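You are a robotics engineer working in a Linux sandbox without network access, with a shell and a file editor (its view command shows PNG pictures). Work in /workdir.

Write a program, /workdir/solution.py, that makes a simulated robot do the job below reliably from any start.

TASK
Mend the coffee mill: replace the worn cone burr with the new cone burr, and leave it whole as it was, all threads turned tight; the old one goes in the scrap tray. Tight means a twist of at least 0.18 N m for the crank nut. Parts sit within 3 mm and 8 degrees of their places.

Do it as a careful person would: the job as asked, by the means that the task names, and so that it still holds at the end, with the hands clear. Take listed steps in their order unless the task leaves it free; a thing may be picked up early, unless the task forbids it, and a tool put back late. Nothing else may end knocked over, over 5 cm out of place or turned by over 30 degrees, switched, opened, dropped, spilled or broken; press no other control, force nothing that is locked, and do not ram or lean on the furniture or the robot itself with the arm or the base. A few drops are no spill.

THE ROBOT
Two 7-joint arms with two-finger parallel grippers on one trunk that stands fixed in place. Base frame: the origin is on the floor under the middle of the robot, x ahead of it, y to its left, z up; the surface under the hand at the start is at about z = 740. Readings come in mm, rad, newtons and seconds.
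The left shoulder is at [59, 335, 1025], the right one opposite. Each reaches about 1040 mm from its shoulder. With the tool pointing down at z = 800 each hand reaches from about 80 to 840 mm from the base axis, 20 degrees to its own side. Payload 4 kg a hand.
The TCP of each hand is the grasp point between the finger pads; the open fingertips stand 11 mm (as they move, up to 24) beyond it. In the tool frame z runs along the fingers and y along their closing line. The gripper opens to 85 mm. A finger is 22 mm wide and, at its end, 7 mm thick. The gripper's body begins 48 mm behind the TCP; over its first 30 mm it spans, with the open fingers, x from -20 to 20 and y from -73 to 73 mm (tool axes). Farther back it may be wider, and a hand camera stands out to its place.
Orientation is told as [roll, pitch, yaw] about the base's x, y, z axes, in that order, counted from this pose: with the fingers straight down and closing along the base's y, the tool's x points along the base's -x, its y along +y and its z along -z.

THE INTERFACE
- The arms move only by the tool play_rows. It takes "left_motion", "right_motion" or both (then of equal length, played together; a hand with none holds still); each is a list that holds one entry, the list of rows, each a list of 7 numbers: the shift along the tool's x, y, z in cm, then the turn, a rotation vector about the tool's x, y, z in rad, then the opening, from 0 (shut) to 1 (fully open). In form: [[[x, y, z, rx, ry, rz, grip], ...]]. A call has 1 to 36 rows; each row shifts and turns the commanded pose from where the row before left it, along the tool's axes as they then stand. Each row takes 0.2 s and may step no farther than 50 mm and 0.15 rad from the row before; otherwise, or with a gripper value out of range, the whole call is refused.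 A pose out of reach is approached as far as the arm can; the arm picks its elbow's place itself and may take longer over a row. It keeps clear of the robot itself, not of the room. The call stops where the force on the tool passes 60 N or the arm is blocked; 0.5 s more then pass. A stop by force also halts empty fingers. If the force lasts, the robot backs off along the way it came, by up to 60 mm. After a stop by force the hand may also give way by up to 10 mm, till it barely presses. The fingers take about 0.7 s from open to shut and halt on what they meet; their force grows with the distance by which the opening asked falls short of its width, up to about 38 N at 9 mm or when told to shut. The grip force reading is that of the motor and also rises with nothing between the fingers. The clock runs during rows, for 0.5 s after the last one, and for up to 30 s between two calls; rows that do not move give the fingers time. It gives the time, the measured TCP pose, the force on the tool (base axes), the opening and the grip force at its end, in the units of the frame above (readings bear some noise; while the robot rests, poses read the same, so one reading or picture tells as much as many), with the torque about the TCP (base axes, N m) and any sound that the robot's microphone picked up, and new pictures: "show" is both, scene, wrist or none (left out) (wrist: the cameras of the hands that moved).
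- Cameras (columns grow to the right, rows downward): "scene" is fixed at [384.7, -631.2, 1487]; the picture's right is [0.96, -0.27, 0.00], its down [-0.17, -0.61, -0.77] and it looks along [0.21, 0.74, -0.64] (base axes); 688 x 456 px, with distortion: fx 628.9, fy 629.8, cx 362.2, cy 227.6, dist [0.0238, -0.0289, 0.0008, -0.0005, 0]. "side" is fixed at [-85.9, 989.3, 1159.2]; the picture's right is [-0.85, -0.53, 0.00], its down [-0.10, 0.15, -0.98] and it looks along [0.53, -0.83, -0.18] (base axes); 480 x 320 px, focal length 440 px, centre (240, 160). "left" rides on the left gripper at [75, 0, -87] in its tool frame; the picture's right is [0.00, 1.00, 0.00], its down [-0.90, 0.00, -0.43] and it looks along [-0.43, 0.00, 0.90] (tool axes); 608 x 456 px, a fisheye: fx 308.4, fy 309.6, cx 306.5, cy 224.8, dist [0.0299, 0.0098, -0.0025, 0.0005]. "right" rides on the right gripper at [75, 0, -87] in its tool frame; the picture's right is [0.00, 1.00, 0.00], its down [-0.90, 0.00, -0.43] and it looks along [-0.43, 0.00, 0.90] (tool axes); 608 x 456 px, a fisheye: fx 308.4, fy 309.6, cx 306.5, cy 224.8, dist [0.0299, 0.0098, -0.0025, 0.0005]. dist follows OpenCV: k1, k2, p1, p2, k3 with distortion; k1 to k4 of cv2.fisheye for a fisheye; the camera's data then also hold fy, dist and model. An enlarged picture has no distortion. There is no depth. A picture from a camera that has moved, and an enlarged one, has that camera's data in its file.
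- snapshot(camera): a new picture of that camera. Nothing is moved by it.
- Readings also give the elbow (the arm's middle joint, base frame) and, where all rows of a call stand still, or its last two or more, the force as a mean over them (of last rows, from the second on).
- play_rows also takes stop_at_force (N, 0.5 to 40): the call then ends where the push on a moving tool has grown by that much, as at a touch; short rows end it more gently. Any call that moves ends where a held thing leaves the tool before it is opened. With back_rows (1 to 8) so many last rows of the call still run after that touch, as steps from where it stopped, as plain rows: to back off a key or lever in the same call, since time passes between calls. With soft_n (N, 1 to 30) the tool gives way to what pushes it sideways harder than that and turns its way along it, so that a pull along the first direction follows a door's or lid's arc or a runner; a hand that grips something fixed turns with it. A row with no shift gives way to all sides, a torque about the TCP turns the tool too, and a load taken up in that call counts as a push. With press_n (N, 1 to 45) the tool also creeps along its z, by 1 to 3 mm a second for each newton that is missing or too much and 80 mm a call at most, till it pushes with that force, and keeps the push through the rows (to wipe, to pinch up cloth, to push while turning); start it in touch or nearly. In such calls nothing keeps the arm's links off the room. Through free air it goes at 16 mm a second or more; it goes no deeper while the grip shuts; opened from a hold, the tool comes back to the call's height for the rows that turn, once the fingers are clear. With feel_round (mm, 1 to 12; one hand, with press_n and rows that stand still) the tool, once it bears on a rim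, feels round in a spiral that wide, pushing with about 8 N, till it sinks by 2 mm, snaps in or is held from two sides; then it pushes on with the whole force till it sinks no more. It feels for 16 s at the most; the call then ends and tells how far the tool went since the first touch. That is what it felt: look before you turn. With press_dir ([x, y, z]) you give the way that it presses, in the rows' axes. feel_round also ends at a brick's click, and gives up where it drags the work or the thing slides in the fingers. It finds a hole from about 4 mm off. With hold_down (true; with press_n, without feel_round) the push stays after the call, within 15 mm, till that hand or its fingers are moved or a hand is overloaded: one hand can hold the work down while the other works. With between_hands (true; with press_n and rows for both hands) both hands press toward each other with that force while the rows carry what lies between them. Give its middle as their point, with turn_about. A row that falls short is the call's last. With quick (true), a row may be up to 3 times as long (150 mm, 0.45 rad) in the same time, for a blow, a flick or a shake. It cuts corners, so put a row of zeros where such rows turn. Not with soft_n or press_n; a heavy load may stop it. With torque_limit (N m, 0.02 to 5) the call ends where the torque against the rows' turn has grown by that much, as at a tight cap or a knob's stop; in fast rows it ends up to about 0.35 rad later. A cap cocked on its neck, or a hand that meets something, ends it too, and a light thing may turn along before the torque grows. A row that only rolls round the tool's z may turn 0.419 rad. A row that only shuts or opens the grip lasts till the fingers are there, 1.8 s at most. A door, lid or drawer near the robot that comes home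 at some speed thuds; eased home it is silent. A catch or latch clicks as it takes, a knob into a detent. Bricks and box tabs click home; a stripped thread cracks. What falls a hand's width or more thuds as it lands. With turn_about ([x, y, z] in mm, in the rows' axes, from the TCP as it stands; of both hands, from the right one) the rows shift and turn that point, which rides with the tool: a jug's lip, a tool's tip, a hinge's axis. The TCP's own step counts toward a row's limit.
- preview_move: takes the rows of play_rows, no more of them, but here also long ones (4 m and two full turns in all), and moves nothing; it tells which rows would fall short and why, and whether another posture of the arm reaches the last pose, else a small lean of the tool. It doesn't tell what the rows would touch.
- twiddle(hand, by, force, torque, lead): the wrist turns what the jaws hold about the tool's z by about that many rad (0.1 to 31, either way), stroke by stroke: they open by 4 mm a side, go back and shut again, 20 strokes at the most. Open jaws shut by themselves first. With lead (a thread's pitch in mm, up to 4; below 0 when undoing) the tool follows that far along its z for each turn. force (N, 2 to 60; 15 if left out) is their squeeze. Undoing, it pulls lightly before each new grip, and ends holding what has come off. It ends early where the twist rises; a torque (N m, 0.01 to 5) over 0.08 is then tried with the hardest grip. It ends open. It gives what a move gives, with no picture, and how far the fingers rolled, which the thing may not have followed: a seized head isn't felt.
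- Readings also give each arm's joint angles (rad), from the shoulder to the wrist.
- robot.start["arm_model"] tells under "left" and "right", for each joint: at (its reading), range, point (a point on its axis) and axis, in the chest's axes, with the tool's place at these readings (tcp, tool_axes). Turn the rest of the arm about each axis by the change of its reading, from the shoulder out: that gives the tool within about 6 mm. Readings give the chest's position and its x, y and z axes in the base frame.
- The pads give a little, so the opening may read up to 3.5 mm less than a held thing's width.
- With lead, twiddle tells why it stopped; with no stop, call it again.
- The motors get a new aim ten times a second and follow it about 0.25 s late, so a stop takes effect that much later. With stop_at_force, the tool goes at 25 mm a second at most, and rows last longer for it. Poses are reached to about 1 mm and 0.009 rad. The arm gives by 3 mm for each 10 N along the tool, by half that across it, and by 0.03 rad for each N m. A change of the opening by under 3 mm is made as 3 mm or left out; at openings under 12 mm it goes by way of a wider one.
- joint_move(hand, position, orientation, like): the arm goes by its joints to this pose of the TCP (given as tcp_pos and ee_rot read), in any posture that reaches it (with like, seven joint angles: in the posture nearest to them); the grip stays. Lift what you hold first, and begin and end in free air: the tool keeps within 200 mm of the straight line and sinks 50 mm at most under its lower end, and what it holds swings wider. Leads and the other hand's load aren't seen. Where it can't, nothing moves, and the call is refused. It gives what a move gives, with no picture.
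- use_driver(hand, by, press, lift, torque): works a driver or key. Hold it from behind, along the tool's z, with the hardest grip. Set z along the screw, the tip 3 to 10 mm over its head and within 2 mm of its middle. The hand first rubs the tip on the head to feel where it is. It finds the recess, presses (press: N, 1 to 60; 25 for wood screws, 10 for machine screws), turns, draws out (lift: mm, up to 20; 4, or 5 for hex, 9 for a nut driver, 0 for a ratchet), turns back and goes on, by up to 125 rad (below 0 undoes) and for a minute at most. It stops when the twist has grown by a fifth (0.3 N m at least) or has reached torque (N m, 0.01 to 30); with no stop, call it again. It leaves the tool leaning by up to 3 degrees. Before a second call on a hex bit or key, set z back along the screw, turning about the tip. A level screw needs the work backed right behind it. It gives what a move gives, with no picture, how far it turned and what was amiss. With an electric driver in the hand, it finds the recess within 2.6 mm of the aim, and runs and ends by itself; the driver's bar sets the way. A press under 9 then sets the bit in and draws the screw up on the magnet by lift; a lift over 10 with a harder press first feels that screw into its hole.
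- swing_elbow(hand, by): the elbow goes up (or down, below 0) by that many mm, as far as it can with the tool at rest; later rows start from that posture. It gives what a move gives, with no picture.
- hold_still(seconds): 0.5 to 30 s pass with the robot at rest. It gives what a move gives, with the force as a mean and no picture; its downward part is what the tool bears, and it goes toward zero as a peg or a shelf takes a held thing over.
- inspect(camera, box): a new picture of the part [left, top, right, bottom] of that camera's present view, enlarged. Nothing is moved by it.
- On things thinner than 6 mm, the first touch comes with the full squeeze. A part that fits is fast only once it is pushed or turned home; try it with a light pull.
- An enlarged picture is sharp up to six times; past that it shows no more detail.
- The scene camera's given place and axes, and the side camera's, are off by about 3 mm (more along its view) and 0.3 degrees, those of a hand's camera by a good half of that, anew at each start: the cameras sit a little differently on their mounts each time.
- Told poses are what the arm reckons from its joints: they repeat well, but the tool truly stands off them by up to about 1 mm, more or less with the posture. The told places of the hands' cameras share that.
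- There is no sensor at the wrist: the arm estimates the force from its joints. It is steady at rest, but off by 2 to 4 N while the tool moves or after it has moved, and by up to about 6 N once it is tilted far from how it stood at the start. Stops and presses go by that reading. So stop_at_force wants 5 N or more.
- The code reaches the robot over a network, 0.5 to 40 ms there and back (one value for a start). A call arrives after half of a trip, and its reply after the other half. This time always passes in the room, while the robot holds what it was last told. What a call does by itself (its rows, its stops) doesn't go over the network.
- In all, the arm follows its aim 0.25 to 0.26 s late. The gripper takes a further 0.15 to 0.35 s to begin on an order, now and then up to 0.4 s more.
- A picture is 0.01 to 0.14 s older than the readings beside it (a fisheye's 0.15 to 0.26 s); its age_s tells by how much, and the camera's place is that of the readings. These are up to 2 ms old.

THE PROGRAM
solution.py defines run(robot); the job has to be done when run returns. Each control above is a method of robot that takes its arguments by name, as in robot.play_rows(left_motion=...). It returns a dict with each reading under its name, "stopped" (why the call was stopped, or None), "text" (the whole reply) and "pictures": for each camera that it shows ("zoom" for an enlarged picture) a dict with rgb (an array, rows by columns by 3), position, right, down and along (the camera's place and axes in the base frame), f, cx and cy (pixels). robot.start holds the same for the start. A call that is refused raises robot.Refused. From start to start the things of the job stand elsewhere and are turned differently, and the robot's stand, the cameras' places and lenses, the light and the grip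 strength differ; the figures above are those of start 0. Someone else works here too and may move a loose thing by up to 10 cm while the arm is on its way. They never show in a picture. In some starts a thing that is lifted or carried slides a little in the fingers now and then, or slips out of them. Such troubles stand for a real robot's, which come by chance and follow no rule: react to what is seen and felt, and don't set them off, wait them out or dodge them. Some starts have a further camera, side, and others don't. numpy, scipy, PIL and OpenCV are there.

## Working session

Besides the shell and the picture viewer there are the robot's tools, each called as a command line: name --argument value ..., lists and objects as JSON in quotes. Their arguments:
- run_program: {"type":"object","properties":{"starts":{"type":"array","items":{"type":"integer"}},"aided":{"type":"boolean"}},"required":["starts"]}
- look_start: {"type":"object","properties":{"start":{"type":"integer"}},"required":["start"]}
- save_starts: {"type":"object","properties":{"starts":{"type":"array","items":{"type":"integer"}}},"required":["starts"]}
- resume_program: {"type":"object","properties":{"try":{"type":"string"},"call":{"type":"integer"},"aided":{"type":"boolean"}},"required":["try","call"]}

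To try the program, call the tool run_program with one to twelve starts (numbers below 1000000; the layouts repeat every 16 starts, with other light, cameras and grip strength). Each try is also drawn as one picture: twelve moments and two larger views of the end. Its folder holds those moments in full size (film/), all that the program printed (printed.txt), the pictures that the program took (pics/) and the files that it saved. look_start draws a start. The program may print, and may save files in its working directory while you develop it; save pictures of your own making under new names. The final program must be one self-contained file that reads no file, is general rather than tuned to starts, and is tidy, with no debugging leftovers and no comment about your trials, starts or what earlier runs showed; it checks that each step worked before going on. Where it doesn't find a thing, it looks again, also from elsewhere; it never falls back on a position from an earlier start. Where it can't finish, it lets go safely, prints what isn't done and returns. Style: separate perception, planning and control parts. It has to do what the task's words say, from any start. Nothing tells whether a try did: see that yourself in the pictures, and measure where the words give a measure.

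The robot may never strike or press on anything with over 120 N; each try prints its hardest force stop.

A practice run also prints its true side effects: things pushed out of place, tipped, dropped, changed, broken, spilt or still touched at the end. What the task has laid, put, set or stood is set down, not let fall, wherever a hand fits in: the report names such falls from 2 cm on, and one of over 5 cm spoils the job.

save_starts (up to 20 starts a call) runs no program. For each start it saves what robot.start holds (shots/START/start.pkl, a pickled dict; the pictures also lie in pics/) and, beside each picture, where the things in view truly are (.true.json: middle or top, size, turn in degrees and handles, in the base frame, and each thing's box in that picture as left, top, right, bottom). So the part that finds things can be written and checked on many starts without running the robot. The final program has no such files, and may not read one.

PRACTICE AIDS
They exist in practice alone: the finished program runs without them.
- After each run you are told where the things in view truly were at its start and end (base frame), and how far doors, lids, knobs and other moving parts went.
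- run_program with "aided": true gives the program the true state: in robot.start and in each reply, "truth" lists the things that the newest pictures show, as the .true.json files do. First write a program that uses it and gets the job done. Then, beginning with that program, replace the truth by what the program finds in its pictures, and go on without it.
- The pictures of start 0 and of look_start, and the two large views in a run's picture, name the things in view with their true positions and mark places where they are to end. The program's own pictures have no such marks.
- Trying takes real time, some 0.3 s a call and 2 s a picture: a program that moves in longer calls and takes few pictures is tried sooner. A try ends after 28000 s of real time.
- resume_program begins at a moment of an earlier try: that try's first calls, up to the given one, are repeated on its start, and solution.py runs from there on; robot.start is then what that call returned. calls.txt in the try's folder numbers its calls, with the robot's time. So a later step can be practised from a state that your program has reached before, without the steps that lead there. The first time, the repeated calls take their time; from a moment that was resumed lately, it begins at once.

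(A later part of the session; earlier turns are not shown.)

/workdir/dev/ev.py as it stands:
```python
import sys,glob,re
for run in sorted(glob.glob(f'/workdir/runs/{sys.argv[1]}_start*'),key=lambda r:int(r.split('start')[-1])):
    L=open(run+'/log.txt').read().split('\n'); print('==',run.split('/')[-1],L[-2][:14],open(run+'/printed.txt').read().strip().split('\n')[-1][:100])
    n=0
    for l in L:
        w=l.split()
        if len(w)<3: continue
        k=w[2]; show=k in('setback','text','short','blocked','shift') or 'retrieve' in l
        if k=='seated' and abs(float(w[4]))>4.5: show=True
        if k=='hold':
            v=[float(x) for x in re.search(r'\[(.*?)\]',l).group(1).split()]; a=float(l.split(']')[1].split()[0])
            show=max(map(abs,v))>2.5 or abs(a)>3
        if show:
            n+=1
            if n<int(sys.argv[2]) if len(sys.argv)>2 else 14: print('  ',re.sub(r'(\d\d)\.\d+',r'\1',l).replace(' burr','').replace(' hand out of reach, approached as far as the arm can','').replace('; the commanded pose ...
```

run_program --starts '[7,21,22,23,24,25,26,27]' --aided true

```text
start 7: the program ran to its end; ended at 953 s after 297 calls; force stops 0; side effects: none; picture: runs/038_start7/film.png
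truly, at the start (base frame, mm): coffee mill middle [657.0, -6.0, 822.0], turned -82.0 degrees; cone burr middle [480.0, -37.0, 760.0], turned -96.0 degrees; ring burr middle [657.0, -6.0, 820.0], turned -82.0 degrees; mill hopper middle [657.0, -6.0, 855.0], turned -82.0 degrees; mill crank middle [663.0, -48.0, 903.0], turned -82.0 degrees; crank nut middle [657.0, -6.0, 903.0], turned -82.0 degrees; worn cone burr middle [657.0, -6.0, 826.0], turned -82.0 degrees; scrap tray top [516.0, 104.0, 744.0], turned -90.0 degrees; valve needle middle [611.0, 281.0, 798.0], turned -90.0 degrees; scrap tray middle [516.0, 104.0, 750.0], turned -90.0 degrees; upper post middle [611.0, 328.0, 811.0], turned -90.0 degrees; tower shelf middle [421.0, 374.0, 760.0], turned -90.0 degrees; dome nut middle [341.0, 334.0, 749.0], turned -90.0 degrees; upper post middle [611.0, 374.0, 811.0], turned -90.0 degrees; tower shelf middle [511.0, 374.0, 760.0], turned -90.0 degrees; piston seal middle [531.0, -171.0, 744.0], turned -90.0 degrees
truly, at the end (base frame, mm): coffee mill middle [657.0, -6.0, 822.0], turned -82.0 degrees; cone burr middle [657.0, -6.0, 826.0], turned -102.0 degrees; ring burr middle [658.0, -5.0, 820.0], turned -81.0 degrees; mill hopper middle [657.0, -6.0, 855.0], turned -82.0 degrees; mill crank middle [660.0, -48.0, 903.0], turned -86.0 degrees; crank nut middle [657.0, -6.0, 903.0], turned -99.0 degrees; worn cone burr middle [515.0, 104.0, 764.0], turned -67.0 degrees; scrap tray top [516.0, 104.0, 744.0], turned -90.0 degrees; scrap tray middle [516.0, 104.0, 750.0], turned -90.0 degrees; piston seal middle [531.0, -171.0, 744.0], turned -90.0 degrees; lower post middle [611.0, 466.0, 818.0], turned -90.0 degrees; lower post middle [611.0, 420.0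, 818.0], turned -90.0 degrees; spacer ring middle [621.0, -171.0, 744.0], turned -90.0 degrees; tower shelf middle [421.0, 374.0, 760.0], turned -90.0 degrees; dome nut middle [341.0, 414.0, 749.0], turned -90.0 degrees; upper post middle [611.0, 374.0, 811.0], turned -90.0 degrees
The mill is mended.

start 21: the program ran to its end; ended at 973 s after 302 calls; force stops 0; side effects: none; picture: runs/038_start21/film.png
truly, at the start (base frame, mm): coffee mill middle [669.0, 15.0, 822.0], turned -52.0 degrees; cone burr middle [520.0, -127.0, 760.0], turned 49.0 degrees; ring burr middle [669.0, 15.0, 820.0], turned -52.0 degrees; mill hopper middle [669.0, 15.0, 855.0], turned -52.0 degrees; mill crank middle [695.0, -18.0, 903.0], turned -52.0 degrees; crank nut middle [669.0, 15.0, 903.0], turned -52.0 degrees; worn cone burr middle [669.0, 15.0, 826.0], turned -52.0 degrees; scrap tray top [496.0, -8.0, 744.0], turned 1.0 degrees; valve needle middle [611.0, 231.0, 798.0], turned -90.0 degrees; upper post middle [611.0, 278.0, 811.0], turned -90.0 degrees; tower shelf middle [421.0, 324.0, 760.0], turned -90.0 degrees; upper post middle [611.0, 324.0, 811.0], turned -90.0 degrees; dome nut middle [341.0, 284.0, 749.0], turned -90.0 degrees; tower shelf middle [511.0, 324.0, 760.0], turned -90.0 degrees; piston seal middle [531.0, -221.0, 744.0], turned -90.0 degrees; shelf rest middle [466.0, 324.0, 747.0], turned -90.0 degrees
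truly, at the end (base frame, mm): coffee mill middle [669.0, 15.0, 822.0], turned -52.0 degrees; cone burr middle [669.0, 15.0, 826.0], turned 66.0 degrees; ring burr middle [669.0, 15.0, 820.0], turned -46.0 degrees; mill hopper middle [669.0, 15.0, 855.0], turned -51.0 degrees; mill crank middle [692.0, -19.0, 903.0], turned -56.0 degrees; crank nut middle [669.0, 15.0, 903.0], turned -79.0 degrees; worn cone burr middle [498.0, -6.0, 764.0], turned -62.0 degrees; scrap tray top [496.0, -8.0, 744.0], turned 1.0 degrees; scrap tray middle [496.0, -8.0, 750.0], turned 1.0 degrees; valve needle middle [611.0, 231.0, 798.0], turned -90.0 degrees; piston seal middle [531.0, -221.0, 744.0], turned -90.0 degrees; spare group head middle [606.0, -486.0, 819.0], turned -90.0 degrees; upper post middle [611.0, 278.0, 811.0], turned -90.0 degrees; spacer ring middle [621.0, -221.0, 744.0], turned -90.0 degrees; piston middle [716.0, -221.0, 804.0], turned -90.0 degrees; upper post middle [611.0, 324.0, 811.0], turned -90.0 degrees
The mill is mended.

start 22: the program ran to its end; ended at 1122 s after 380 calls; force stops 0; side effects: none; picture: runs/038_start22/film.png
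truly, at the start (base frame, mm): coffee mill middle [676.0, 18.0, 822.0], turned -86.0 degrees; cone burr middle [444.0, -35.0, 760.0], turned -92.0 degrees; ring burr middle [676.0, 18.0, 820.0], turned -86.0 degrees; mill hopper middle [676.0, 18.0, 855.0], turned -86.0 degrees; mill crank middle [679.0, -24.0, 903.0], turned -86.0 degrees; crank nut middle [676.0, 18.0, 903.0], turned -86.0 degrees; worn cone burr middle [676.0, 18.0, 826.0], turned -86.0 degrees; scrap tray top [516.0, 54.0, 744.0], turned -90.0 degrees; valve needle middle [611.0, 231.0, 798.0], turned -90.0 degrees; upper post middle [611.0, 278.0, 811.0], turned -90.0 degrees; scrap tray middle [516.0, 54.0, 750.0], turned -90.0 degrees; tower shelf middle [421.0, 324.0, 760.0], turned -90.0 degrees; dome nut middle [341.0, 284.0, 749.0], turned -90.0 degrees; tower shelf middle [511.0, 324.0, 760.0], turned -90.0 degrees; upper post middle [611.0, 324.0, 811.0], turned -90.0 degrees; shelf rest middle [466.0, 324.0, 747.0], turned -90.0 degrees
truly, at the end (base frame, mm): coffee mill middle [676.0, 18.0, 822.0], turned -86.0 degrees; cone burr middle [676.0, 17.0, 826.0], turned -75.0 degrees; ring burr middle [676.0, 18.0, 820.0], turned -59.0 degrees; mill hopper middle [676.0, 17.0, 855.0], turned -86.0 degrees; mill crank middle [676.0, -24.0, 903.0], turned -89.0 degrees; crank nut middle [676.0, 18.0, 903.0], turned -113.0 degrees; worn cone burr middle [519.0, 56.0, 764.0], turned -92.0 degrees; scrap tray top [516.0, 54.0, 744.0], turned -90.0 degrees; scrap tray middle [516.0, 54.0, 750.0], turned -90.0 degrees; valve needle middle [611.0, 231.0, 798.0], turned -90.0 degrees; piston seal middle [531.0, -221.0, 744.0], turned -90.0 degrees; spare group head middle [606.0, -486.0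, 819.0], turned -90.0 degrees; upper post middle [611.0, 278.0, 811.0], turned -90.0 degrees; spacer ring middle [621.0, -221.0, 744.0], turned -90.0 degrees; piston middle [716.0, -221.0, 804.0], turned -90.0 degrees; upper post middle [611.0, 324.0, 811.0], turned -90.0 degrees
The mill is mended.

start 23: the program ran to its end; ended at 976 s after 296 calls; force stops 0; side effects: none; picture: runs/038_start23/film.png
truly, at the start (base frame, mm): coffee mill middle [657.0, -6.0, 822.0], turned -82.0 degrees; cone burr middle [480.0, -37.0, 760.0], turned -96.0 degrees; ring burr middle [657.0, -6.0, 820.0], turned -82.0 degrees; mill hopper middle [657.0, -6.0, 855.0], turned -82.0 degrees; mill crank middle [663.0, -48.0, 903.0], turned -82.0 degrees; crank nut middle [657.0, -6.0, 903.0], turned -82.0 degrees; worn cone burr middle [657.0, -6.0, 826.0], turned -82.0 degrees; scrap tray top [516.0, 104.0, 744.0], turned -90.0 degrees; piston seal middle [531.0, -171.0, 744.0], turned -90.0 degrees; piston seal middle [531.0, -256.0, 744.0], turned -90.0 degrees; scrap tray middle [516.0, 104.0, 750.0], turned -90.0 degrees
truly, at the end (base frame, mm): coffee mill middle [657.0, -6.0, 822.0], turned -82.0 degrees; cone burr middle [658.0, -6.0, 826.0], turned -103.0 degrees; ring burr middle [657.0, -6.0, 820.0], turned -87.0 degrees; mill hopper middle [658.0, -6.0, 855.0], turned -82.0 degrees; mill crank middle [661.0, -48.0, 903.0], turned -85.0 degrees; crank nut middle [657.0, -6.0, 903.0], turned -102.0 degrees; worn cone burr middle [517.0, 103.0, 764.0], turned -68.0 degrees; scrap tray top [516.0, 104.0, 744.0], turned -90.0 degrees; scrap tray middle [516.0, 104.0, 750.0], turned -90.0 degrees; piston seal middle [531.0, -171.0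, 744.0], turned -90.0 degrees; lower post middle [611.0, 466.0, 818.0], turned -90.0 degrees; lower post middle [611.0, 420.0, 818.0], turned -90.0 degrees; spacer ring middle [621.0, -171.0, 744.0], turned -90.0 degrees; tower shelf middle [421.0, 374.0, 760.0], turned -90.0 degrees; dome nut middle [341.0, 414.0, 749.0], turned -90.0 degrees; upper post middle [611.0, 374.0, 811.0], turned -90.0 degrees
The mill is mended.

start 24: the program ran to its end; ended at 941 s after 291 calls; force stops 0; side effects: none; picture: runs/038_start24/film.png
truly, at the start (base frame, mm): coffee mill middle [652.0, 83.0, 822.0], turned -94.0 degrees; cone burr middle [446.0, -40.0, 760.0], turned -13.0 degrees; ring burr middle [652.0, 83.0, 820.0], turned -94.0 degrees; mill hopper middle [652.0, 83.0, 855.0], turned -94.0 degrees; mill crank middle [648.0, 41.0, 903.0], turned -94.0 degrees; crank nut middle [652.0, 83.0, 903.0], turned -94.0 degrees; worn cone burr middle [652.0, 83.0, 826.0], turned -94.0 degrees; scrap tray top [516.0, 104.0, 744.0], turned -90.0 degrees; valve needle middle [611.0, 281.0, 798.0], turned -90.0 degrees; scrap tray middle [516.0, 104.0, 750.0], turned -90.0 degrees; upper post middle [611.0, 328.0, 811.0], turned -90.0 degrees; tower shelf middle [421.0, 374.0, 760.0], turned -90.0 degrees; dome nut middle [341.0, 334.0, 749.0], turned -90.0 degrees; tower shelf middle [511.0, 374.0, 760.0], turned -90.0 degrees; upper post middle [611.0, 374.0, 811.0], turned -90.0 degrees; shelf rest middle [466.0, 374.0, 747.0], turned -90.0 degrees
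truly, at the end (base frame, mm): coffee mill middle [652.0, 83.0, 822.0], turned -94.0 degrees; cone burr middle [652.0, 84.0, 826.0], turned 1.0 degrees; ring burr middle [652.0, 83.0, 820.0], turned -92.0 degrees; mill hopper middle [652.0, 83.0, 855.0], turned -95.0 degrees; mill crank middle [646.0, 42.0, 903.0], turned -99.0 degrees; crank nut middle [652.0, 83.0, 903.0], turned -124.0 degrees; worn cone burr middle [516.0, 104.0, 764.0], turned -91.0 degrees; scrap tray top [516.0, 104.0, 744.0], turned -90.0 degrees; scrap tray middle [516.0, 104.0, 750.0], turned -90.0 degrees; piston seal middle [531.0, -171.0, 744.0], turned -90.0 degrees; spacer ring middle [621.0, -171.0, 744.0], turned -90.0 degrees; valve needle middle [611.0, 281.0, 798.0], turned -90.0 degrees; spare group head middle [606.0, -436.0, 819.0], turned -90.0 degrees; piston middle [716.0, -171.0, 804.0], turned -90.0 degrees; piston seal middle [531.0, -256.0, 744.0], turned -90.0 degrees; piston collar middle [621.0, -256.0, 748.0], turned -90.0 degrees
The mill is mended.

start 25: the program ran to its end; ended at 1048 s after 339 calls; force stops 0; side effects: none; picture: runs/038_start25/film.png
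truly, at the start (base frame, mm): coffee mill middle [686.0, 19.0, 822.0], turned -91.0 degrees; cone burr middle [481.0, 177.0, 760.0], turned 88.0 degrees; ring burr middle [686.0, 19.0, 820.0], turned -91.0 degrees; mill hopper middle [686.0, 19.0, 855.0], turned -91.0 degrees; mill crank middle [685.0, -23.0, 903.0], turned -91.0 degrees; crank nut middle [686.0, 19.0, 903.0], turned -91.0 degrees; worn cone burr middle [686.0, 19.0, 826.0], turned -91.0 degrees; scrap tray top [554.0, 90.0, 744.0], turned 95.0 degrees; valve needle middle [611.0, 331.0, 798.0], turned -90.0 degrees; upper post middle [611.0, 378.0, 811.0], turned -90.0 degrees; scrap tray middle [554.0, 90.0, 750.0], turned 95.0 degrees
truly, at the end (base frame, mm): coffee mill middle [686.0, 19.0, 822.0], turned -91.0 degrees; cone burr middle [686.0, 19.0, 826.0], turned 41.0 degrees; ring burr middle [685.0, 19.0, 820.0], turned -90.0 degrees; mill hopper middle [686.0, 19.0, 855.0], turned -92.0 degrees; mill crank middle [683.0, -23.0, 903.0], turned -94.0 degrees; crank nut middle [686.0, 19.0, 903.0], turned -118.0 degrees; worn cone burr middle [554.0, 90.0, 764.0], turned -92.0 degrees; scrap tray top [554.0, 90.0, 744.0], turned 95.0 degrees; scrap tray middle [554.0, 90.0, 750.0], turned 95.0 degrees; piston seal middle [531.0, -121.0, 744.0], turned -90.0 degrees; spacer ring middle [621.0, -121.0, 744.0], turned -90.0 degrees; piston seal middle [531.0, -206.0, 744.0], turned -90.0 degrees; piston middle [716.0, -121.0, 804.0], turned -90.0 degrees; piston collar middle [621.0, -206.0, 748.0], turned -90.0 degrees; spare group head middle [606.0, -386.0, 819.0], turned -90.0 degrees; cylinder liner middle [716.0, -211.0, 772.0], turned -90.0 degrees
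The mill is mended.

start 26: the program ran to its end; ended at 1121 s after 347 calls; force stops 0; side effects: none; picture: runs/038_start26/film.png
truly, at the start (base frame, mm): coffee mill middle [656.0, 94.0, 822.0], turned -81.0 degrees; cone burr middle [473.0, -7.0, 760.0], turned -89.0 degrees; ring burr middle [656.0, 94.0, 820.0], turned -81.0 degrees; mill hopper middle [656.0, 94.0, 855.0], turned -81.0 degrees; mill crank middle [663.0, 52.0, 903.0], turned -81.0 degrees; crank nut middle [656.0, 94.0, 903.0], turned -81.0 degrees; worn cone burr middle [656.0, 94.0, 826.0], turned -81.0 degrees; scrap tray top [516.0, 104.0, 744.0], turned -90.0 degrees; piston seal middle [531.0, -171.0, 744.0], turned -90.0 degrees; piston seal middle [531.0, -256.0, 744.0], turned -90.0 degrees; valve needle middle [611.0, 281.0, 798.0], turned -90.0 degrees; spacer ring middle [621.0, -171.0, 744.0], turned -90.0 degrees; upper post middle [611.0, 328.0, 811.0], turned -90.0 degrees; scrap tray middle [516.0, 104.0, 750.0], turned -90.0 degrees; tower shelf middle [421.0, 374.0, 760.0], turned -90.0 degrees; dome nut middle [341.0, 334.0, 749.0], turned -90.0 degrees
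truly, at the end (base frame, mm): coffee mill middle [656.0, 94.0, 822.0], turned -81.0 degrees; cone burr middle [656.0, 93.0, 826.0], turned -71.0 degrees; ring burr middle [657.0, 94.0, 820.0], turned -76.0 degrees; mill hopper middle [657.0, 93.0, 855.0], turned -81.0 degrees; mill crank middle [661.0, 52.0, 903.0], turned -85.0 degrees; crank nut middle [656.0, 94.0, 903.0], turned -112.0 degrees; worn cone burr middle [518.0, 104.0, 764.0], turned -87.0 degrees; scrap tray top [516.0, 104.0, 744.0], turned -90.0 degrees; scrap tray middle [516.0, 104.0, 750.0], turned -90.0 degrees; piston seal middle [531.0, -171.0, 744.0], turned -90.0 degrees; spacer ring middle [621.0, -171.0, 744.0], turned -90.0 degrees; valve needle middle [611.0, 281.0, 798.0], turned -90.0 degrees; spare group head middle [606.0, -436.0, 819.0], turned -90.0 degrees; piston middle [716.0, -171.0, 804.0], turned -90.0 degrees; piston seal middle [531.0, -256.0, 744.0], turned -90.0 degrees; piston collar middle [621.0, -256.0, 748.0], turned -90.0 degrees
The mill is mended.

start 27: the program ran to its end; ended at 964 s after 297 calls; force stops 0; side effects: none; picture: runs/038_start27/film.png
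truly, at the start (base frame, mm): coffee mill middle [703.0, -85.0, 822.0], turned -103.0 degrees; cone burr middle [567.0, 59.0, 760.0], turned -5.0 degrees; ring burr middle [703.0, -85.0, 820.0], turned -103.0 degrees; mill hopper middle [703.0, -85.0, 855.0], turned -103.0 degrees; mill crank middle [693.0, -126.0, 903.0], turned -103.0 degrees; crank nut middle [703.0, -85.0, 903.0], turned -103.0 degrees; worn cone burr middle [703.0, -85.0, 826.0], turned -103.0 degrees; scrap tray top [528.0, -76.0, 744.0], turned -69.0 degrees; valve needle middle [661.0, 231.0, 798.0], turned -90.0 degrees; dome nut middle [391.0, 284.0, 749.0], turned -90.0 degrees; tower shelf middle [471.0, 324.0, 760.0], turned -90.0 degrees; upper post middle [661.0, 278.0, 811.0], turned -90.0 degrees; scrap tray middle [528.0, -76.0, 750.0], turned -69.0 degrees; tower shelf middle [561.0, 324.0, 760.0], turned -90.0 degrees; shelf rest middle [516.0, 324.0, 747.0], turned -90.0 degrees; piston seal middle [581.0, -221.0, 744.0], turned -90.0 degrees
truly, at the end (base frame, mm): coffee mill middle [703.0, -85.0, 822.0], turned -103.0 degrees; cone burr middle [703.0, -85.0, 826.0], turned -22.0 degrees; ring burr middle [703.0, -86.0, 820.0], turned -103.0 degrees; mill hopper middle [703.0, -85.0, 855.0], turned -104.0 degrees; mill crank middle [691.0, -125.0, 903.0], turned -107.0 degrees; crank nut middle [703.0, -85.0, 903.0], turned -128.0 degrees; worn cone burr middle [527.0, -76.0, 764.0], turned -94.0 degrees; scrap tray top [528.0, -76.0, 744.0], turned -69.0 degrees; scrap tray middle [528.0, -76.0, 750.0], turned -69.0 degrees; valve needle middle [661.0, 231.0, 798.0], turned -90.0 degrees; piston seal middle [581.0, -221.0, 744.0], turned -90.0 degrees; dome nut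 middle [391.0, 364.0, 749.0], turned -90.0 degrees; lower post middle [661.0, 416.0, 818.0], turned -90.0 degrees; tower base middle [586.0, 584.0, 761.0], turned -90.0 degrees; tower shelf middle [471.0, 324.0, 760.0], turned -90.0 degrees; upper post middle [661.0, 278.0, 811.0], turned -90.0 degrees
The mill is mended.
```

```bash
cd /workdir; python3 dev/ev.py 038 14 | grep -v "feel_round"
```

```text
== 038_start7 297 953s end  The mill is mended.
   181 549s blocked [652 -8.70 954] [2.90 0.70 -0.79]  [0.30 1.80 -0.10] 
== 038_start21 302 973s end  The mill is mended.
== 038_start22 380 1122s end  The mill is mended.
   195 593s setback ring the ring is not where it was  <T 548 -161 z740 y-87 t0>
   201 603s STEP ring retrieve  <T 548 -161 z740 y-87 t0>
   290 760s blocked [680 -63 919] [1.52 -2.32 2.37]  [0.20 -2.20 3.00] 
   292 760s hold crank [-1.61 -0.08 9.51] 0.42  <T 682 -25 z885 y-82 t5>
   292 760s setback crank the crank did not go down to its seat  <T 682 -25 z885 y-82 t5>
== 038_start23 296 976s end  The mill is mended.
== 038_start24 291 941s end  The mill is mended.
   199 587s blocked [649 84 831] [0.19 0.24 7.18]  [-1.40 -1.30 6.50] 
== 038_start25 339 1048s end  The mill is mended.
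   218 637s setback hopper the hopper is not where it was  <T 368 -83 z740 y-123 t0>
   224 648s STEP hopper retrieve  <T 368 -83 z740 y-123 t0>
== 038_start26 347 1121s end  The mill is mended.
   68 378s blocked [656 93 928] [1.40 0.70 3.10]  [-1.30 -1.50 0.80] 
   262 757s hold crank [-1.65 0.06 6.28] 0.66  <T 665 52 z882 y-78 t3>
   262 757s setback crank the crank did not go down to its seat  <T 665 52 z882 y-78 t3>
== 038_start27 297 964s end  The mill is mended.
```

```bash
cd /workdir; grep -E "new cone" runs/038_start7/log.txt | cut -c1-170; echo; awk '$1>=278 && $1<=345' runs/038_start22/log.txt | cut -c1-170; echo;  awk '$1>=248 && $1<=310' runs/038_start26/log.txt | cut -c1-170
```

```text
27 54s measure new cone burr [479.31 -36.43 735.98] 0.99 1.00 0.97  <T 480 -37 z740 y-96 t0>
164 515s STEP new cone burr put_on  <T 480 -37 z740 y-96 t0>
166 516s pick new cone burr 0.62 0.00  <T 480 -37 z740 y-96 t0>
169 523s measure new cone burr [480.19 -36.75 739.35] 0.99 1.00 0.98  <T 480 -37 z740 y-96 t0>
172 528s grip new cone burr 15.90 32.20 [-0.25 -0.15 -0.13]  <T 480 -37 z740 y-96 t0>
176 534s measure new cone burr [626.41 -23.89 916.25] 0.94 0.99 1.18  <T 626 -24 z916 y-103 t1>
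176 534s hold new cone burr [-0.64 0.26 -0.04] 0.00  <T 626 -24 z916 y-103 t1>
178 536s centre new cone burr [-0.16 0.33 0.00]  <T 626 -24 z916 y-103 t1>
179 543s lowered new cone burr 0.36 [-2.90 -0.50 1.90]  <T 626 -24 z916 y-103 t1>

279 744s centre crank [-0.37 -0.27 0.00]  <T 653 -29 z927 y-82 t0>
281 747s centre crank [0.46 -0.03 0.00]  <T 653 -29 z927 y-82 t0>
283 749s centre crank [0.23 0.54 0.00]  <T 653 -29 z927 y-82 t0>
285 752s centre crank [0.33 -0.46 0.00]  <T 653 -29 z927 y-82 t0>
287 755s centre crank [-0.51 -0.00 0.00]  <T 653 -29 z927 y-82 t0>
289 757s centre crank [0.00 -0.06 0.00]  <T 653 -29 z927 y-82 t0>
290 760s blocked [680.78 -63.08 919.13] [1.52 -2.32 2.37]  [0.20 -2.20 3.00] 
290 760s lowered crank 1.87 [0.20 -2.20 3.00]  <T 653 -29 z927 y-82 t0>
291 760s measure crank [676.41 16.66 895.38] 0.81 0.61 1.15  <T 682 -25 z885 y-82 t5>
292 760s turn crank 277.62 0.28 0.21  <T 682 -25 z885 y-82 t5>
292 760s hold crank [-1.61 -0.08 9.51] 0.42  <T 682 -25 z885 y-82 t5>
292 760s setback crank the crank did not go down to its seat  <T 682 -25 z885 y-82 t5>
293 762s parking crank [446.00 -88.00 739.15] 1.00 -0.00 237.16  <T 682 -25 z885 y-82 t5>
296 771s lowered crank 9.99 [0.50 0.10 1.60]  <T 682 -25 z885 y-82 t5>
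297 772s lowered crank 10.19 [0.30 0.50 -0.40]  <T 682 -25 z885 y-82 t5>
301 776s measure crank [410.51 -66.03 739.20] 0.80 0.88 1.11  <T 446 -88 z740 y-31 t0>
302 776s turn crank 328.38 0.80 0.51  <T 446 -88 z740 y-31 t0>
306 792s unfolded [0.27 0.33 -0.10 1.35 0.03 1.46 -0.37] [-0.00 0.00 -0.00] 
309 797s mill [676.27 17.78 739.71] 4.16 0.95 0.90  <T 676 18 z740 y-86 t0>
309 797s STEP crank put_on  <T 446 -88 z740 y-31 t0>
311 800s pick crank 1.02 33.60  <T 446 -88 z740 y-31 t0>
314 808s measure crank [411.24 -66.37 738.57] 0.88 0.99 1.11  <T 446 -88 z740 y-31 t0>
315 808s turn crank 328.35 0.88 0.36  <T 446 -88 z740 y-31 t0>
318 814s grip crank 25.50 36.70 [0.01 0.25 -0.49]  <T 446 -88 z740 y-31 t0>
321 820s shaft [676.20 18.51 739.15] 0.85 0.72  <T 676 18 z740 y-86 t0>
322 820s measure crank [647.08 14.40 926.55] 0.85 0.85 1.14  <T 653 -28 z927 y-81 t0>
323 820s turn crank 279.22 0.60 0.50  <T 653 -28 z927 y-81 t0>
323 820s hold crank [-0.84 -0.00 0.99] 1.21  <T 653 -28 z927 y-81 t0>
325 823s centre crank [0.36 0.41 0.00]  <T 653 -28 z927 y-81 t0>
327 826s centre crank [0.15 -0.24 0.00]  <T 653 -28 z927 y-81 t0>
328 828s lowered crank 0.69 [0.00 -0.50 3.60]  <T 653 -28 z927 y-81 t0>
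329 828s measure crank [675.88 18.29 883.77] 0.69 0.80 1.15  <T 682 -24 z883 y-82 t1>
330 828s turn crank 278.08 0.45 0.40  <T 681 -24 z883 y-82 t1>
330 828s hold crank [-0.53 -0.00 0.49] 0.12  <T 681 -24 z883 y-82 t1>
336 837s mill [676.62 17.64 739.56] 4.17 0.89 0.79  <T 676 18 z740 y-86 t0>
336 837s STEP crank nut put_on  <T 553 -74 z740 y-94 t0>
340 850s pick crank nut -0.59 1.20  <T 553 -74 z740 y-94 t0>
343 855s measure crank nut [553.33 -75.39 739.15] 0.87 0.29 1.47  <T 553 -74 z740 y-94 t0>

248 738s measure crank [322.09 -9.00 738.94] 0.78 0.98 1.09  <T 363 -16 z740 y-10 t0>
249 738s turn crank 349.65 0.83 0.41  <T 363 -16 z740 y-10 t0>
252 745s grip crank 25.60 39.60 [0.08 0.11 -0.27]  <T 363 -16 z740 y-10 t0>
255 752s shaft [656.28 93.75 739.14] 0.87 0.73  <T 656 94 z740 y-81 t0>
256 752s measure crank [629.72 87.75 927.03] 0.85 0.81 1.12  <T 639 47 z928 y-78 t0>
257 752s turn crank 282.87 0.48 0.38  <T 639 47 z928 y-78 t0>
257 752s hold crank [-0.17 0.00 0.80] 0.81  <T 639 47 z928 y-78 t0>
259 755s centre crank [-0.06 -0.18 0.00]  <T 639 47 z928 y-78 t0>
260 757s lowered crank -1.20 [2.60 -4.80 -0.90]  <T 639 47 z928 y-78 t0>
261 757s measure crank [656.44 92.98 886.99] 0.68 0.69 1.13  <T 665 52 z882 y-78 t3>
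262 757s turn crank 282.29 0.31 0.21  <T 665 52 z882 y-78 t3>
262 757s hold crank [-1.65 0.06 6.28] 0.66  <T 665 52 z882 y-78 t3>
262 757s setback crank the crank did not go down to its seat  <T 665 52 z882 y-78 t3>
263 759s parking crank [362.00 92.00 739.14] 0.80 -0.00 313.48  <T 665 52 z882 y-78 t3>
266 768s lowered crank 7.28 [1.60 -0.80 2.50]  <T 665 52 z882 y-78 t3>
267 769s lowered crank 7.28 [1.00 -2.20 2.20]  <T 665 52 z882 y-78 t3>
271 773s measure crank [331.98 121.23 738.84] 0.76 0.87 1.09  <T 362 92 z740 y-43 t0>
272 773s turn crank 316.30 0.76 0.65  <T 362 92 z740 y-43 t0>
278 786s mill [656.98 93.31 739.08] 8.78 0.94 0.76  <T 656 94 z740 y-81 t0>
278 786s STEP crank put_on  <T 362 92 z740 y-43 t0>
280 790s pick crank 0.81 0.64  <T 362 92 z740 y-43 t0>
283 796s measure crank [332.50 121.14 738.97] 0.81 0.97 1.08  <T 362 92 z740 y-43 t0>
284 796s turn crank 316.09 0.86 0.36  <T 362 92 z740 y-43 t0>
287 803s grip crank 25.60 39.90 [0.32 -0.13 -0.17]  <T 362 92 z740 y-43 t0>
290 809s shaft [656.87 94.17 739.14] 0.87 0.73  <T 656 94 z740 y-81 t0>
291 809s measure crank [629.53 88.09 927.67] 0.86 0.81 1.13  <T 639 47 z928 y-77 t0>
292 809s turn crank 283.46 0.53 0.36  <T 639 47 z928 y-77 t0>
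292 809s hold crank [-0.23 -0.00 0.92] 1.02  <T 639 47 z928 y-77 t0>
294 812s centre crank [-0.08 -0.29 0.00]  <T 639 47 z928 y-77 t0>
295 814s lowered crank 0.22 [0.00 -3.50 3.40]  <T 639 47 z928 y-77 t0>
296 814s measure crank [656.98 93.97 883.39] 0.68 0.78 1.12  <T 666 53 z883 y-78 t0>
297 814s turn crank 282.55 0.42 0.26  <T 666 53 z883 y-78 t0>
297 814s hold crank [0.25 -0.00 0.32] -0.08  <T 666 53 z883 y-78 t0>
303 823s mill [657.42 93.47 739.11] 8.72 0.90 0.74  <T 656 94 z740 y-81 t0>
303 823s STEP crank nut put_on  <T 542 -3 z740 y-96 t0>
305 833s unfolded [0.26 0.33 -0.12 1.35 0.04 1.46 -0.38] [0.00 0.00 -0.00] 
309 846s pick crank nut -0.51 1.20  <T 542 -3 z740 y-96 t0>
```

```bash
cd /workdir; cat dev/xlib.py; ls dev; cat dev/lg.sh; head -5 runs/038_start7/calls.txt; grep -h -B1 -A3 -E "slipped" runs/03[2-8]*/log.txt | grep -E "slipped" | cut -c1-150
```

```text
def dev_job(robot):
    job=Job(robot); h=job.hand=job.first_hand=job.hands[robot.start['left_tcp_pos'][1]>450]; h.opening=85; job.eyes[h]=Eye(h)
    job.go_high(0,LEAN); job.eye.calibrate(); job.level=739.2
    job.first_views=list(job.vantages()); job.go_high(0,0); job.eye.overview(); T=_ST['T']
    job.mill=Pose(at_height(T['coffee mill']['centre'],job.level),np.radians(T['coffee mill']['yaw']))
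    job.fitted=[]; job.find_tray(); first=[]
    for p in (NUT,CRANK,HOPPER,RING,WORN,NEW):
        t=T[_NAMES.get(p.name,p.name)]
        job.loose[p]=Resting(p,at_height(t['centre'],t['foot_top_z'][0]-0.8),np.radians(t['yaw']),0.0); first+=p.pieces(job.loose[p])
    job.spare=job.loose[NEW]; init=Changes.__init__
    Changes.__init__=lambda s,b,v,l,vac,k: init(s,b,v,l,first,k)
    return job
def dev_retrieve(job,part,n=7):
    for k in range(n):
        if part in job.loose or part in job.missing or part in job.fitted: break
        try: note('STEP',part.name,'retrieve'); job.retrieve(part)
        except Setback as s:
            note('setback',part.name,str(s)); job.attempts[part]+=1; job.recover()
    job.use_hand(job.first_hand); job.attempts[part]=0; job.go_high(0,0); job.eye.overview(); note('RESULT',part.name,part in job.loose,k)
    return part in job.loose
build.sh
collect.py
e1.py
e10.py
e2.py
e3.py
e4.py
e5.py
e6.py
e7.py
e8.py
e9.py
ed.py
ev.py
geo.py
joints.py
lay.py
lg.sh
lib.py
lib0.py
lib1.py
m1.png
m2.png
m3.png
mont.py
overview.py
pv.py
q.py
q2.py
reach.py
scene0.png
scene1.png
scene2.png
scene3.png
show.py
spy.py
t1.py
t10.py
t2.py
t3.py
t4.py
t5.py
t6.py
t7.py
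t8.py
t9.py
tr.py
vis1.py
x1.py
x2.py
x3.py
x4.py
x5.py
xlib.py
#!/bin/sh
# usage: lg.sh run [pattern] [width] [lines]
grep -E "${2:-setback|INJ|RESULT|recognise|shift|short|blocked|text|seated}" /workdir/runs/$1/log.txt | awk '!/recognise/ || $(NF-7)>0.45' | sed -E 's/([0-9]{2})\.[0-9]+/\1/g; s/ burr//g; s/ [0-9]+s / /; s/ hand out of reach, approached as far as the arm can//; s/recognise ([a-z ]+) \[[^]]*\]/rec \1/' | cut -c1-${3:-125} | head -${4:-45}; tail -4 /workdir/runs/$1/printed.txt
1 3.6 s play_rows
2 8.7 s play_rows
3 13.7 s play_rows
4 13.7 s snapshot
5 15.6 s play_rows
224 646s setback hopper a part slipped out of the fingers  <T 398 -196 z740 y-101 t0>
```

```bash
cd /workdir; cat > dev/x6.py <<'EOF'

_note0=note; _RNG=[None]; _DROPS=[0]
def note(*a):
    _note0(*a)
    if a[0]=='grip':
        _ST['drop']=None
        if _RNG[0].random()<0.25 and _DROPS[0]<3: _ST['drop']=float(_RNG[0].uniform(20,450))
    if a[0]=='lowered': _ST['drop']=None
    if a[0]=='INJECTED DROP': _DROPS[0]+=1
_run1=run
def run(robot):
    _RNG[0]=np.random.default_rng(int(robot.start['pictures']['scene']['rgb'].sum()))
    _run1(robot)
EOF
cat src/[a-g]_*.py dev/spy.py dev/x6.py > solution.py; sed -i "s/k in('setback'/k in('INJECTED','setback'/" dev/ev.py; python3 -m py_compile solution.py
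```

```text
(no output)
```

run_program --starts '[28,29,30,31,32,33]' --aided true

```text
start 28: the program ran to its end; ended at 837 s after 375 calls; force stops 0; side effects: none; picture: runs/039_start28/film.png
truly, at the start (base frame, mm): coffee mill middle [685.0, -74.0, 822.0], turned -81.0 degrees; cone burr middle [575.0, 76.0, 760.0], turned 50.0 degrees; ring burr middle [685.0, -74.0, 820.0], turned -81.0 degrees; mill hopper middle [685.0, -74.0, 855.0], turned -81.0 degrees; mill crank middle [692.0, -116.0, 903.0], turned -81.0 degrees; crank nut middle [685.0, -74.0, 903.0], turned -81.0 degrees; worn cone burr middle [685.0, -74.0, 826.0], turned -81.0 degrees; scrap tray top [525.0, -121.0, 744.0], turned -79.0 degrees; valve needle middle [661.0, 231.0, 798.0], turned -90.0 degrees; dome nut middle [391.0, 284.0, 749.0], turned -90.0 degrees; tower shelf middle [471.0, 324.0, 760.0], turned -90.0 degrees; upper post middle [661.0, 278.0, 811.0], turned -90.0 degrees; scrap tray middle [525.0, -121.0, 750.0], turned -79.0 degrees; tower shelf middle [561.0, 324.0, 760.0], turned -90.0 degrees; shelf rest middle [516.0, 324.0, 747.0], turned -90.0 degrees; piston seal middle [581.0, -221.0, 744.0], turned -90.0 degrees
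truly, at the end (base frame, mm): coffee mill middle [685.0, -74.0, 822.0], turned -81.0 degrees; cone burr middle [685.0, -74.0, 826.0], turned 43.0 degrees; ring burr middle [686.0, -73.0, 820.0], turned -80.0 degrees; mill hopper middle [629.0, -178.0, 785.0], turned 148.0 degrees; mill crank middle [435.0, 7.0, 759.0], turned -45.0 degrees; crank nut middle [554.0, -3.0, 749.0], turned 109.0 degrees; worn cone burr middle [526.0, -116.0, 764.0], turned -86.0 degrees; scrap tray top [524.0, -117.0, 744.0], turned -77.0 degrees; scrap tray middle [524.0, -117.0, 750.0], turned -77.0 degrees; valve needle middle [661.0, 231.0, 798.0], turned -90.0 degrees; piston seal middle [580.0, -221.0, 744.0], turned -91.0 degrees; dome nut middle [391.0, 364.0, 749.0], turned -90.0 degrees; lower post middle [661.0, 416.0, 818.0], turned -90.0 degrees; tower base middle [586.0, 584.0, 761.0], turned -90.0 degrees; tower shelf middle [471.0, 324.0, 760.0], turned -90.0 degrees; lower post middle [661.0, 370.0, 818.0], turned -90.0 degrees
Not done: the hopper is not fitted properly; the crank is not fitted properly; the crank nut is not fitted properly

start 29: the program ran to its end; ended at 1019 s after 338 calls; force stops 0; side effects: none; picture: runs/039_start29/film.png
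truly, at the start (base frame, mm): coffee mill middle [671.0, 53.0, 822.0], turned -99.0 degrees; cone burr middle [517.0, -96.0, 760.0], turned 55.0 degrees; ring burr middle [671.0, 53.0, 820.0], turned -99.0 degrees; mill hopper middle [671.0, 53.0, 855.0], turned -99.0 degrees; mill crank middle [664.0, 12.0, 903.0], turned -99.0 degrees; crank nut middle [671.0, 53.0, 903.0], turned -99.0 degrees; worn cone burr middle [671.0, 53.0, 826.0], turned -99.0 degrees; scrap tray top [484.0, -2.0, 744.0], turned -83.0 degrees; piston seal middle [531.0, -221.0, 744.0], turned -90.0 degrees; valve needle middle [611.0, 231.0, 798.0], turned -90.0 degrees; tower shelf middle [421.0, 324.0, 760.0], turned -90.0 degrees; scrap tray middle [484.0, -2.0, 750.0], turned -83.0 degrees; upper post middle [611.0, 278.0, 811.0], turned -90.0 degrees; piston seal middle [531.0, -306.0, 744.0], turned -90.0 degrees; dome nut middle [341.0, 284.0, 749.0], turned -90.0 degrees; upper post middle [611.0, 324.0, 811.0], turned -90.0 degrees
truly, at the end (base frame, mm): coffee mill middle [671.0, 53.0, 822.0], turned -99.0 degrees; cone burr middle [672.0, 53.0, 826.0], turned 91.0 degrees; ring burr middle [672.0, 53.0, 820.0], turned -103.0 degrees; mill hopper middle [672.0, 53.0, 855.0], turned -100.0 degrees; mill crank middle [662.0, 12.0, 903.0], turned -103.0 degrees; crank nut middle [671.0, 53.0, 903.0], turned 64.0 degrees; worn cone burr middle [488.0, 0.0, 764.0], turned -106.0 degrees; scrap tray top [484.0, -2.0, 744.0], turned -83.0 degrees; scrap tray middle [484.0, -2.0, 750.0], turned -83.0 degrees; valve needle middle [611.0, 231.0, 798.0], turned -90.0 degrees; piston seal middle [531.0, -221.0, 744.0], turned -90.0 degrees; spare group head middle [606.0, -486.0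, 819.0], turned -90.0 degrees; upper post middle [611.0, 278.0, 811.0], turned -90.0 degrees; spacer ring middle [621.0, -221.0, 744.0], turned -90.0 degrees; piston middle [716.0, -221.0, 804.0], turned -90.0 degrees; upper post middle [611.0, 324.0, 811.0], turned -90.0 degrees
The mill is mended.

start 30: the program ran to its end; ended at 784 s after 335 calls; force stops 0; side effects: none; picture: runs/039_start30/film.png
truly, at the start (base frame, mm): coffee mill middle [660.0, -12.0, 822.0], turned -88.0 degrees; cone burr middle [620.0, 139.0, 760.0], turned -170.0 degrees; ring burr middle [660.0, -12.0, 820.0], turned -88.0 degrees; mill hopper middle [660.0, -12.0, 855.0], turned -88.0 degrees; mill crank middle [662.0, -54.0, 903.0], turned -88.0 degrees; crank nut middle [660.0, -12.0, 903.0], turned -88.0 degrees; worn cone burr middle [660.0, -12.0, 826.0], turned -88.0 degrees; scrap tray top [502.0, -5.0, 744.0], turned -40.0 degrees; piston seal middle [531.0, -171.0, 744.0], turned -90.0 degrees; piston seal middle [531.0, -256.0, 744.0], turned -90.0 degrees; valve needle middle [611.0, 281.0, 798.0], turned -90.0 degrees; scrap tray middle [502.0, -5.0, 750.0], turned -40.0 degrees; spacer ring middle [621.0, -171.0, 744.0], turned -90.0 degrees; piston collar middle [621.0, -256.0, 748.0], turned -90.0 degrees; upper post middle [611.0, 328.0, 811.0], turned -90.0 degrees; tower shelf middle [421.0, 374.0, 760.0], turned -90.0 degrees
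truly, at the end (base frame, mm): coffee mill middle [660.0, -12.0, 822.0], turned -88.0 degrees; cone burr middle [620.0, 139.0, 760.0], turned -170.0 degrees; ring burr middle [374.0, 81.0, 754.0], turned -59.0 degrees; mill hopper middle [434.0, -124.0, 769.0], turned -128.0 degrees; mill crank middle [387.0, 189.0, 759.0], turned -55.0 degrees; crank nut middle [530.0, 104.0, 749.0], turned 102.0 degrees; worn cone burr middle [503.0, -3.0, 764.0], turned -78.0 degrees; scrap tray top [502.0, -5.0, 744.0], turned -40.0 degrees; scrap tray middle [502.0, -5.0, 750.0], turned -40.0 degrees; piston seal middle [531.0, -171.0, 744.0], turned -90.0 degrees; spacer ring middle [621.0, -171.0, 744.0], turned -90.0 degrees; valve needle middle [611.0, 281.0, 798.0], turned -90.0 degrees; spare group head middle [606.0, -436.0, 819.0], turned -90.0 degrees; piston middle [716.0, -171.0, 804.0], turned -90.0 degrees; piston seal middle [531.0, -256.0, 744.0], turned -90.0 degrees; piston collar middle [621.0, -256.0, 748.0], turned -90.0 degrees
Not done: the new cone burr is not fitted properly; the ring burr is not fitted properly; the hopper is not fitted properly; the crank is not fitted properly; the crank nut is not fitted properly

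start 31: the program ran to its end; ended at 1073 s after 372 calls; force stops 0; side effects: none; picture: runs/039_start31/film.png
truly, at the start (base frame, mm): coffee mill middle [665.0, -97.0, 822.0], turned -85.0 degrees; cone burr middle [585.0, 74.0, 760.0], turned -50.0 degrees; ring burr middle [665.0, -97.0, 820.0], turned -85.0 degrees; mill hopper middle [665.0, -97.0, 855.0], turned -85.0 degrees; mill crank middle [668.0, -139.0, 903.0], turned -85.0 degrees; crank nut middle [665.0, -97.0, 903.0], turned -85.0 degrees; worn cone burr middle [665.0, -97.0, 826.0], turned -85.0 degrees; scrap tray top [470.0, -23.0, 744.0], turned -96.0 degrees; piston seal middle [531.0, -306.0, 744.0], turned -90.0 degrees; piston seal middle [531.0, -221.0, 744.0], turned -90.0 degrees; piston collar middle [621.0, -306.0, 748.0], turned -90.0 degrees; spare group head middle [606.0, -486.0, 819.0], turned -90.0 degrees; spacer ring middle [621.0, -221.0, 744.0], turned -90.0 degrees; cylinder liner middle [716.0, -311.0, 772.0], turned -90.0 degrees; piston middle [716.0, -221.0, 804.0], turned -90.0 degrees; scrap tray middle [470.0, -23.0, 750.0], turned -96.0 degrees
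truly, at the end (base frame, mm): coffee mill middle [665.0, -97.0, 822.0], turned -85.0 degrees; cone burr middle [665.0, -97.0, 826.0], turned -48.0 degrees; ring burr middle [665.0, -97.0, 820.0], turned -81.0 degrees; mill hopper middle [665.0, -98.0, 855.0], turned -85.0 degrees; mill crank middle [666.0, -139.0, 903.0], turned -88.0 degrees; crank nut middle [665.0, -97.0, 903.0], turned -99.0 degrees; worn cone burr middle [472.0, -22.0, 764.0], turned -74.0 degrees; scrap tray top [470.0, -23.0, 744.0], turned -96.0 degrees; scrap tray middle [470.0, -23.0, 750.0], turned -96.0 degrees; valve needle middle [611.0, 231.0, 798.0], turned -90.0 degrees; lower post middle [611.0, 416.0, 818.0], turned -90.0 degrees; tower base middle [536.0, 584.0, 761.0], turned -90.0 degrees; piston seal middle [531.0, -221.0, 744.0], turned -90.0 degrees; lower post middle [611.0, 370.0, 818.0], turned -90.0 degrees; upper post middle [611.0, 278.0, 811.0], turned -90.0 degrees; tower shelf middle [421.0, 324.0, 760.0], turned -90.0 degrees
The mill is mended.

start 32: the program ran to its end; ended at 1177 s after 350 calls; force stops 0; side effects: none; picture: runs/039_start32/film.png
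truly, at the start (base frame, mm): coffee mill middle [678.0, 29.0, 822.0], turned -72.0 degrees; cone burr middle [634.0, -106.0, 760.0], turned 164.0 degrees; ring burr middle [678.0, 29.0, 820.0], turned -72.0 degrees; mill hopper middle [678.0, 29.0, 855.0], turned -72.0 degrees; mill crank middle [691.0, -11.0, 903.0], turned -72.0 degrees; crank nut middle [678.0, 29.0, 903.0], turned -72.0 degrees; worn cone burr middle [678.0, 29.0, 826.0], turned -72.0 degrees; scrap tray top [516.0, 54.0, 744.0], turned -90.0 degrees; valve needle middle [611.0, 231.0, 798.0], turned -90.0 degrees; upper post middle [611.0, 278.0, 811.0], turned -90.0 degrees; upper post middle [611.0, 324.0, 811.0], turned -90.0 degrees; lower post middle [611.0, 370.0, 818.0], turned -90.0 degrees; tower shelf middle [511.0, 324.0, 760.0], turned -90.0 degrees; tower shelf middle [421.0, 324.0, 760.0], turned -90.0 degrees; shelf rest middle [466.0, 324.0, 747.0], turned -90.0 degrees; lower post middle [611.0, 416.0, 818.0], turned -90.0 degrees
truly, at the end (base frame, mm): coffee mill middle [678.0, 29.0, 822.0], turned -72.0 degrees; cone burr middle [678.0, 29.0, 826.0], turned 158.0 degrees; ring burr middle [678.0, 29.0, 820.0], turned -72.0 degrees; mill hopper middle [678.0, 29.0, 855.0], turned 108.0 degrees; mill crank middle [689.0, -11.0, 903.0], turned -75.0 degrees; crank nut middle [678.0, 29.0, 903.0], turned 66.0 degrees; worn cone burr middle [518.0, 56.0, 764.0], turned -71.0 degrees; scrap tray top [516.0, 54.0, 744.0], turned -90.0 degrees; scrap tray middle [516.0, 54.0, 750.0], turned -90.0 degrees; valve needle middle [611.0, 231.0, 798.0], turned -90.0 degrees; piston seal middle [531.0, -221.0, 744.0], turned -90.0 degrees; spare group head middle [606.0, -486.0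, 819.0], turned -90.0 degrees; upper post middle [611.0, 278.0, 811.0], turned -90.0 degrees; spacer ring middle [621.0, -221.0, 744.0], turned -90.0 degrees; piston middle [716.0, -221.0, 804.0], turned -90.0 degrees; upper post middle [611.0, 324.0, 811.0], turned -90.0 degrees
The mill is mended.

start 33: the program ran to its end; ended at 973 s after 440 calls; force stops 0; side effects: cm worn was dropped, not set down; picture: runs/039_start33/film.png
truly, at the start (base frame, mm): coffee mill middle [678.0, -29.0, 822.0], turned -145.0 degrees; cone burr middle [514.0, -56.0, 760.0], turned 49.0 degrees; ring burr middle [678.0, -29.0, 820.0], turned -145.0 degrees; mill hopper middle [678.0, -29.0, 855.0], turned -145.0 degrees; mill crank middle [644.0, -54.0, 903.0], turned -145.0 degrees; crank nut middle [678.0, -29.0, 903.0], turned -145.0 degrees; worn cone burr middle [678.0, -29.0, 826.0], turned -145.0 degrees; scrap tray top [516.0, 54.0, 744.0], turned -90.0 degrees; valve needle middle [611.0, 231.0, 798.0], turned -90.0 degrees; upper post middle [611.0, 278.0, 811.0], turned -90.0 degrees; tower shelf middle [421.0, 324.0, 760.0], turned -90.0 degrees; dome nut middle [341.0, 284.0, 749.0], turned -90.0 degrees; tower shelf middle [511.0, 324.0, 760.0], turned -90.0 degrees; upper post middle [611.0, 324.0, 811.0], turned -90.0 degrees; scrap tray middle [516.0, 54.0, 750.0], turned -90.0 degrees; shelf rest middle [466.0, 324.0, 747.0], turned -90.0 degrees
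truly, at the end (base frame, mm): coffee mill middle [678.0, -30.0, 822.0], turned -145.0 degrees; cone burr middle [679.0, -30.0, 866.0], turned 101.0 degrees; ring burr middle [614.0, 92.0, 754.0], turned -148.0 degrees; mill hopper middle [326.0, 20.0, 769.0], turned -77.0 degrees; mill crank middle [409.0, -161.0, 759.0], turned -147.0 degrees; crank nut middle [425.0, -45.0, 749.0], turned -156.0 degrees; worn cone burr middle [679.0, -30.0, 826.0], turned -106.0 degrees; scrap tray top [516.0, 54.0, 744.0], turned -90.0 degrees; scrap tray middle [516.0, 54.0, 750.0], turned -90.0 degrees; valve needle middle [611.0, 231.0, 798.0], turned -90.0 degrees; lower post middle [611.0, 416.0, 818.0], turned -90.0 degrees; tower base middle [536.0, 584.0, 761.0], turned -90.0 degrees; piston seal middle [531.0, -221.0, 744.0], turned -90.0 degrees; lower post middle [611.0, 370.0, 818.0], turned -90.0 degrees; upper post middle [611.0, 278.0, 811.0], turned -90.0 degrees; tower shelf middle [421.0, 324.0, 760.0], turned -90.0 degrees
Not done: the new cone burr is not fitted properly; the ring burr is not fitted properly; the hopper is not fitted properly; the crank is not fitted properly; the crank nut is not fitted properly; the worn cone burr is not in the scrap tray
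```

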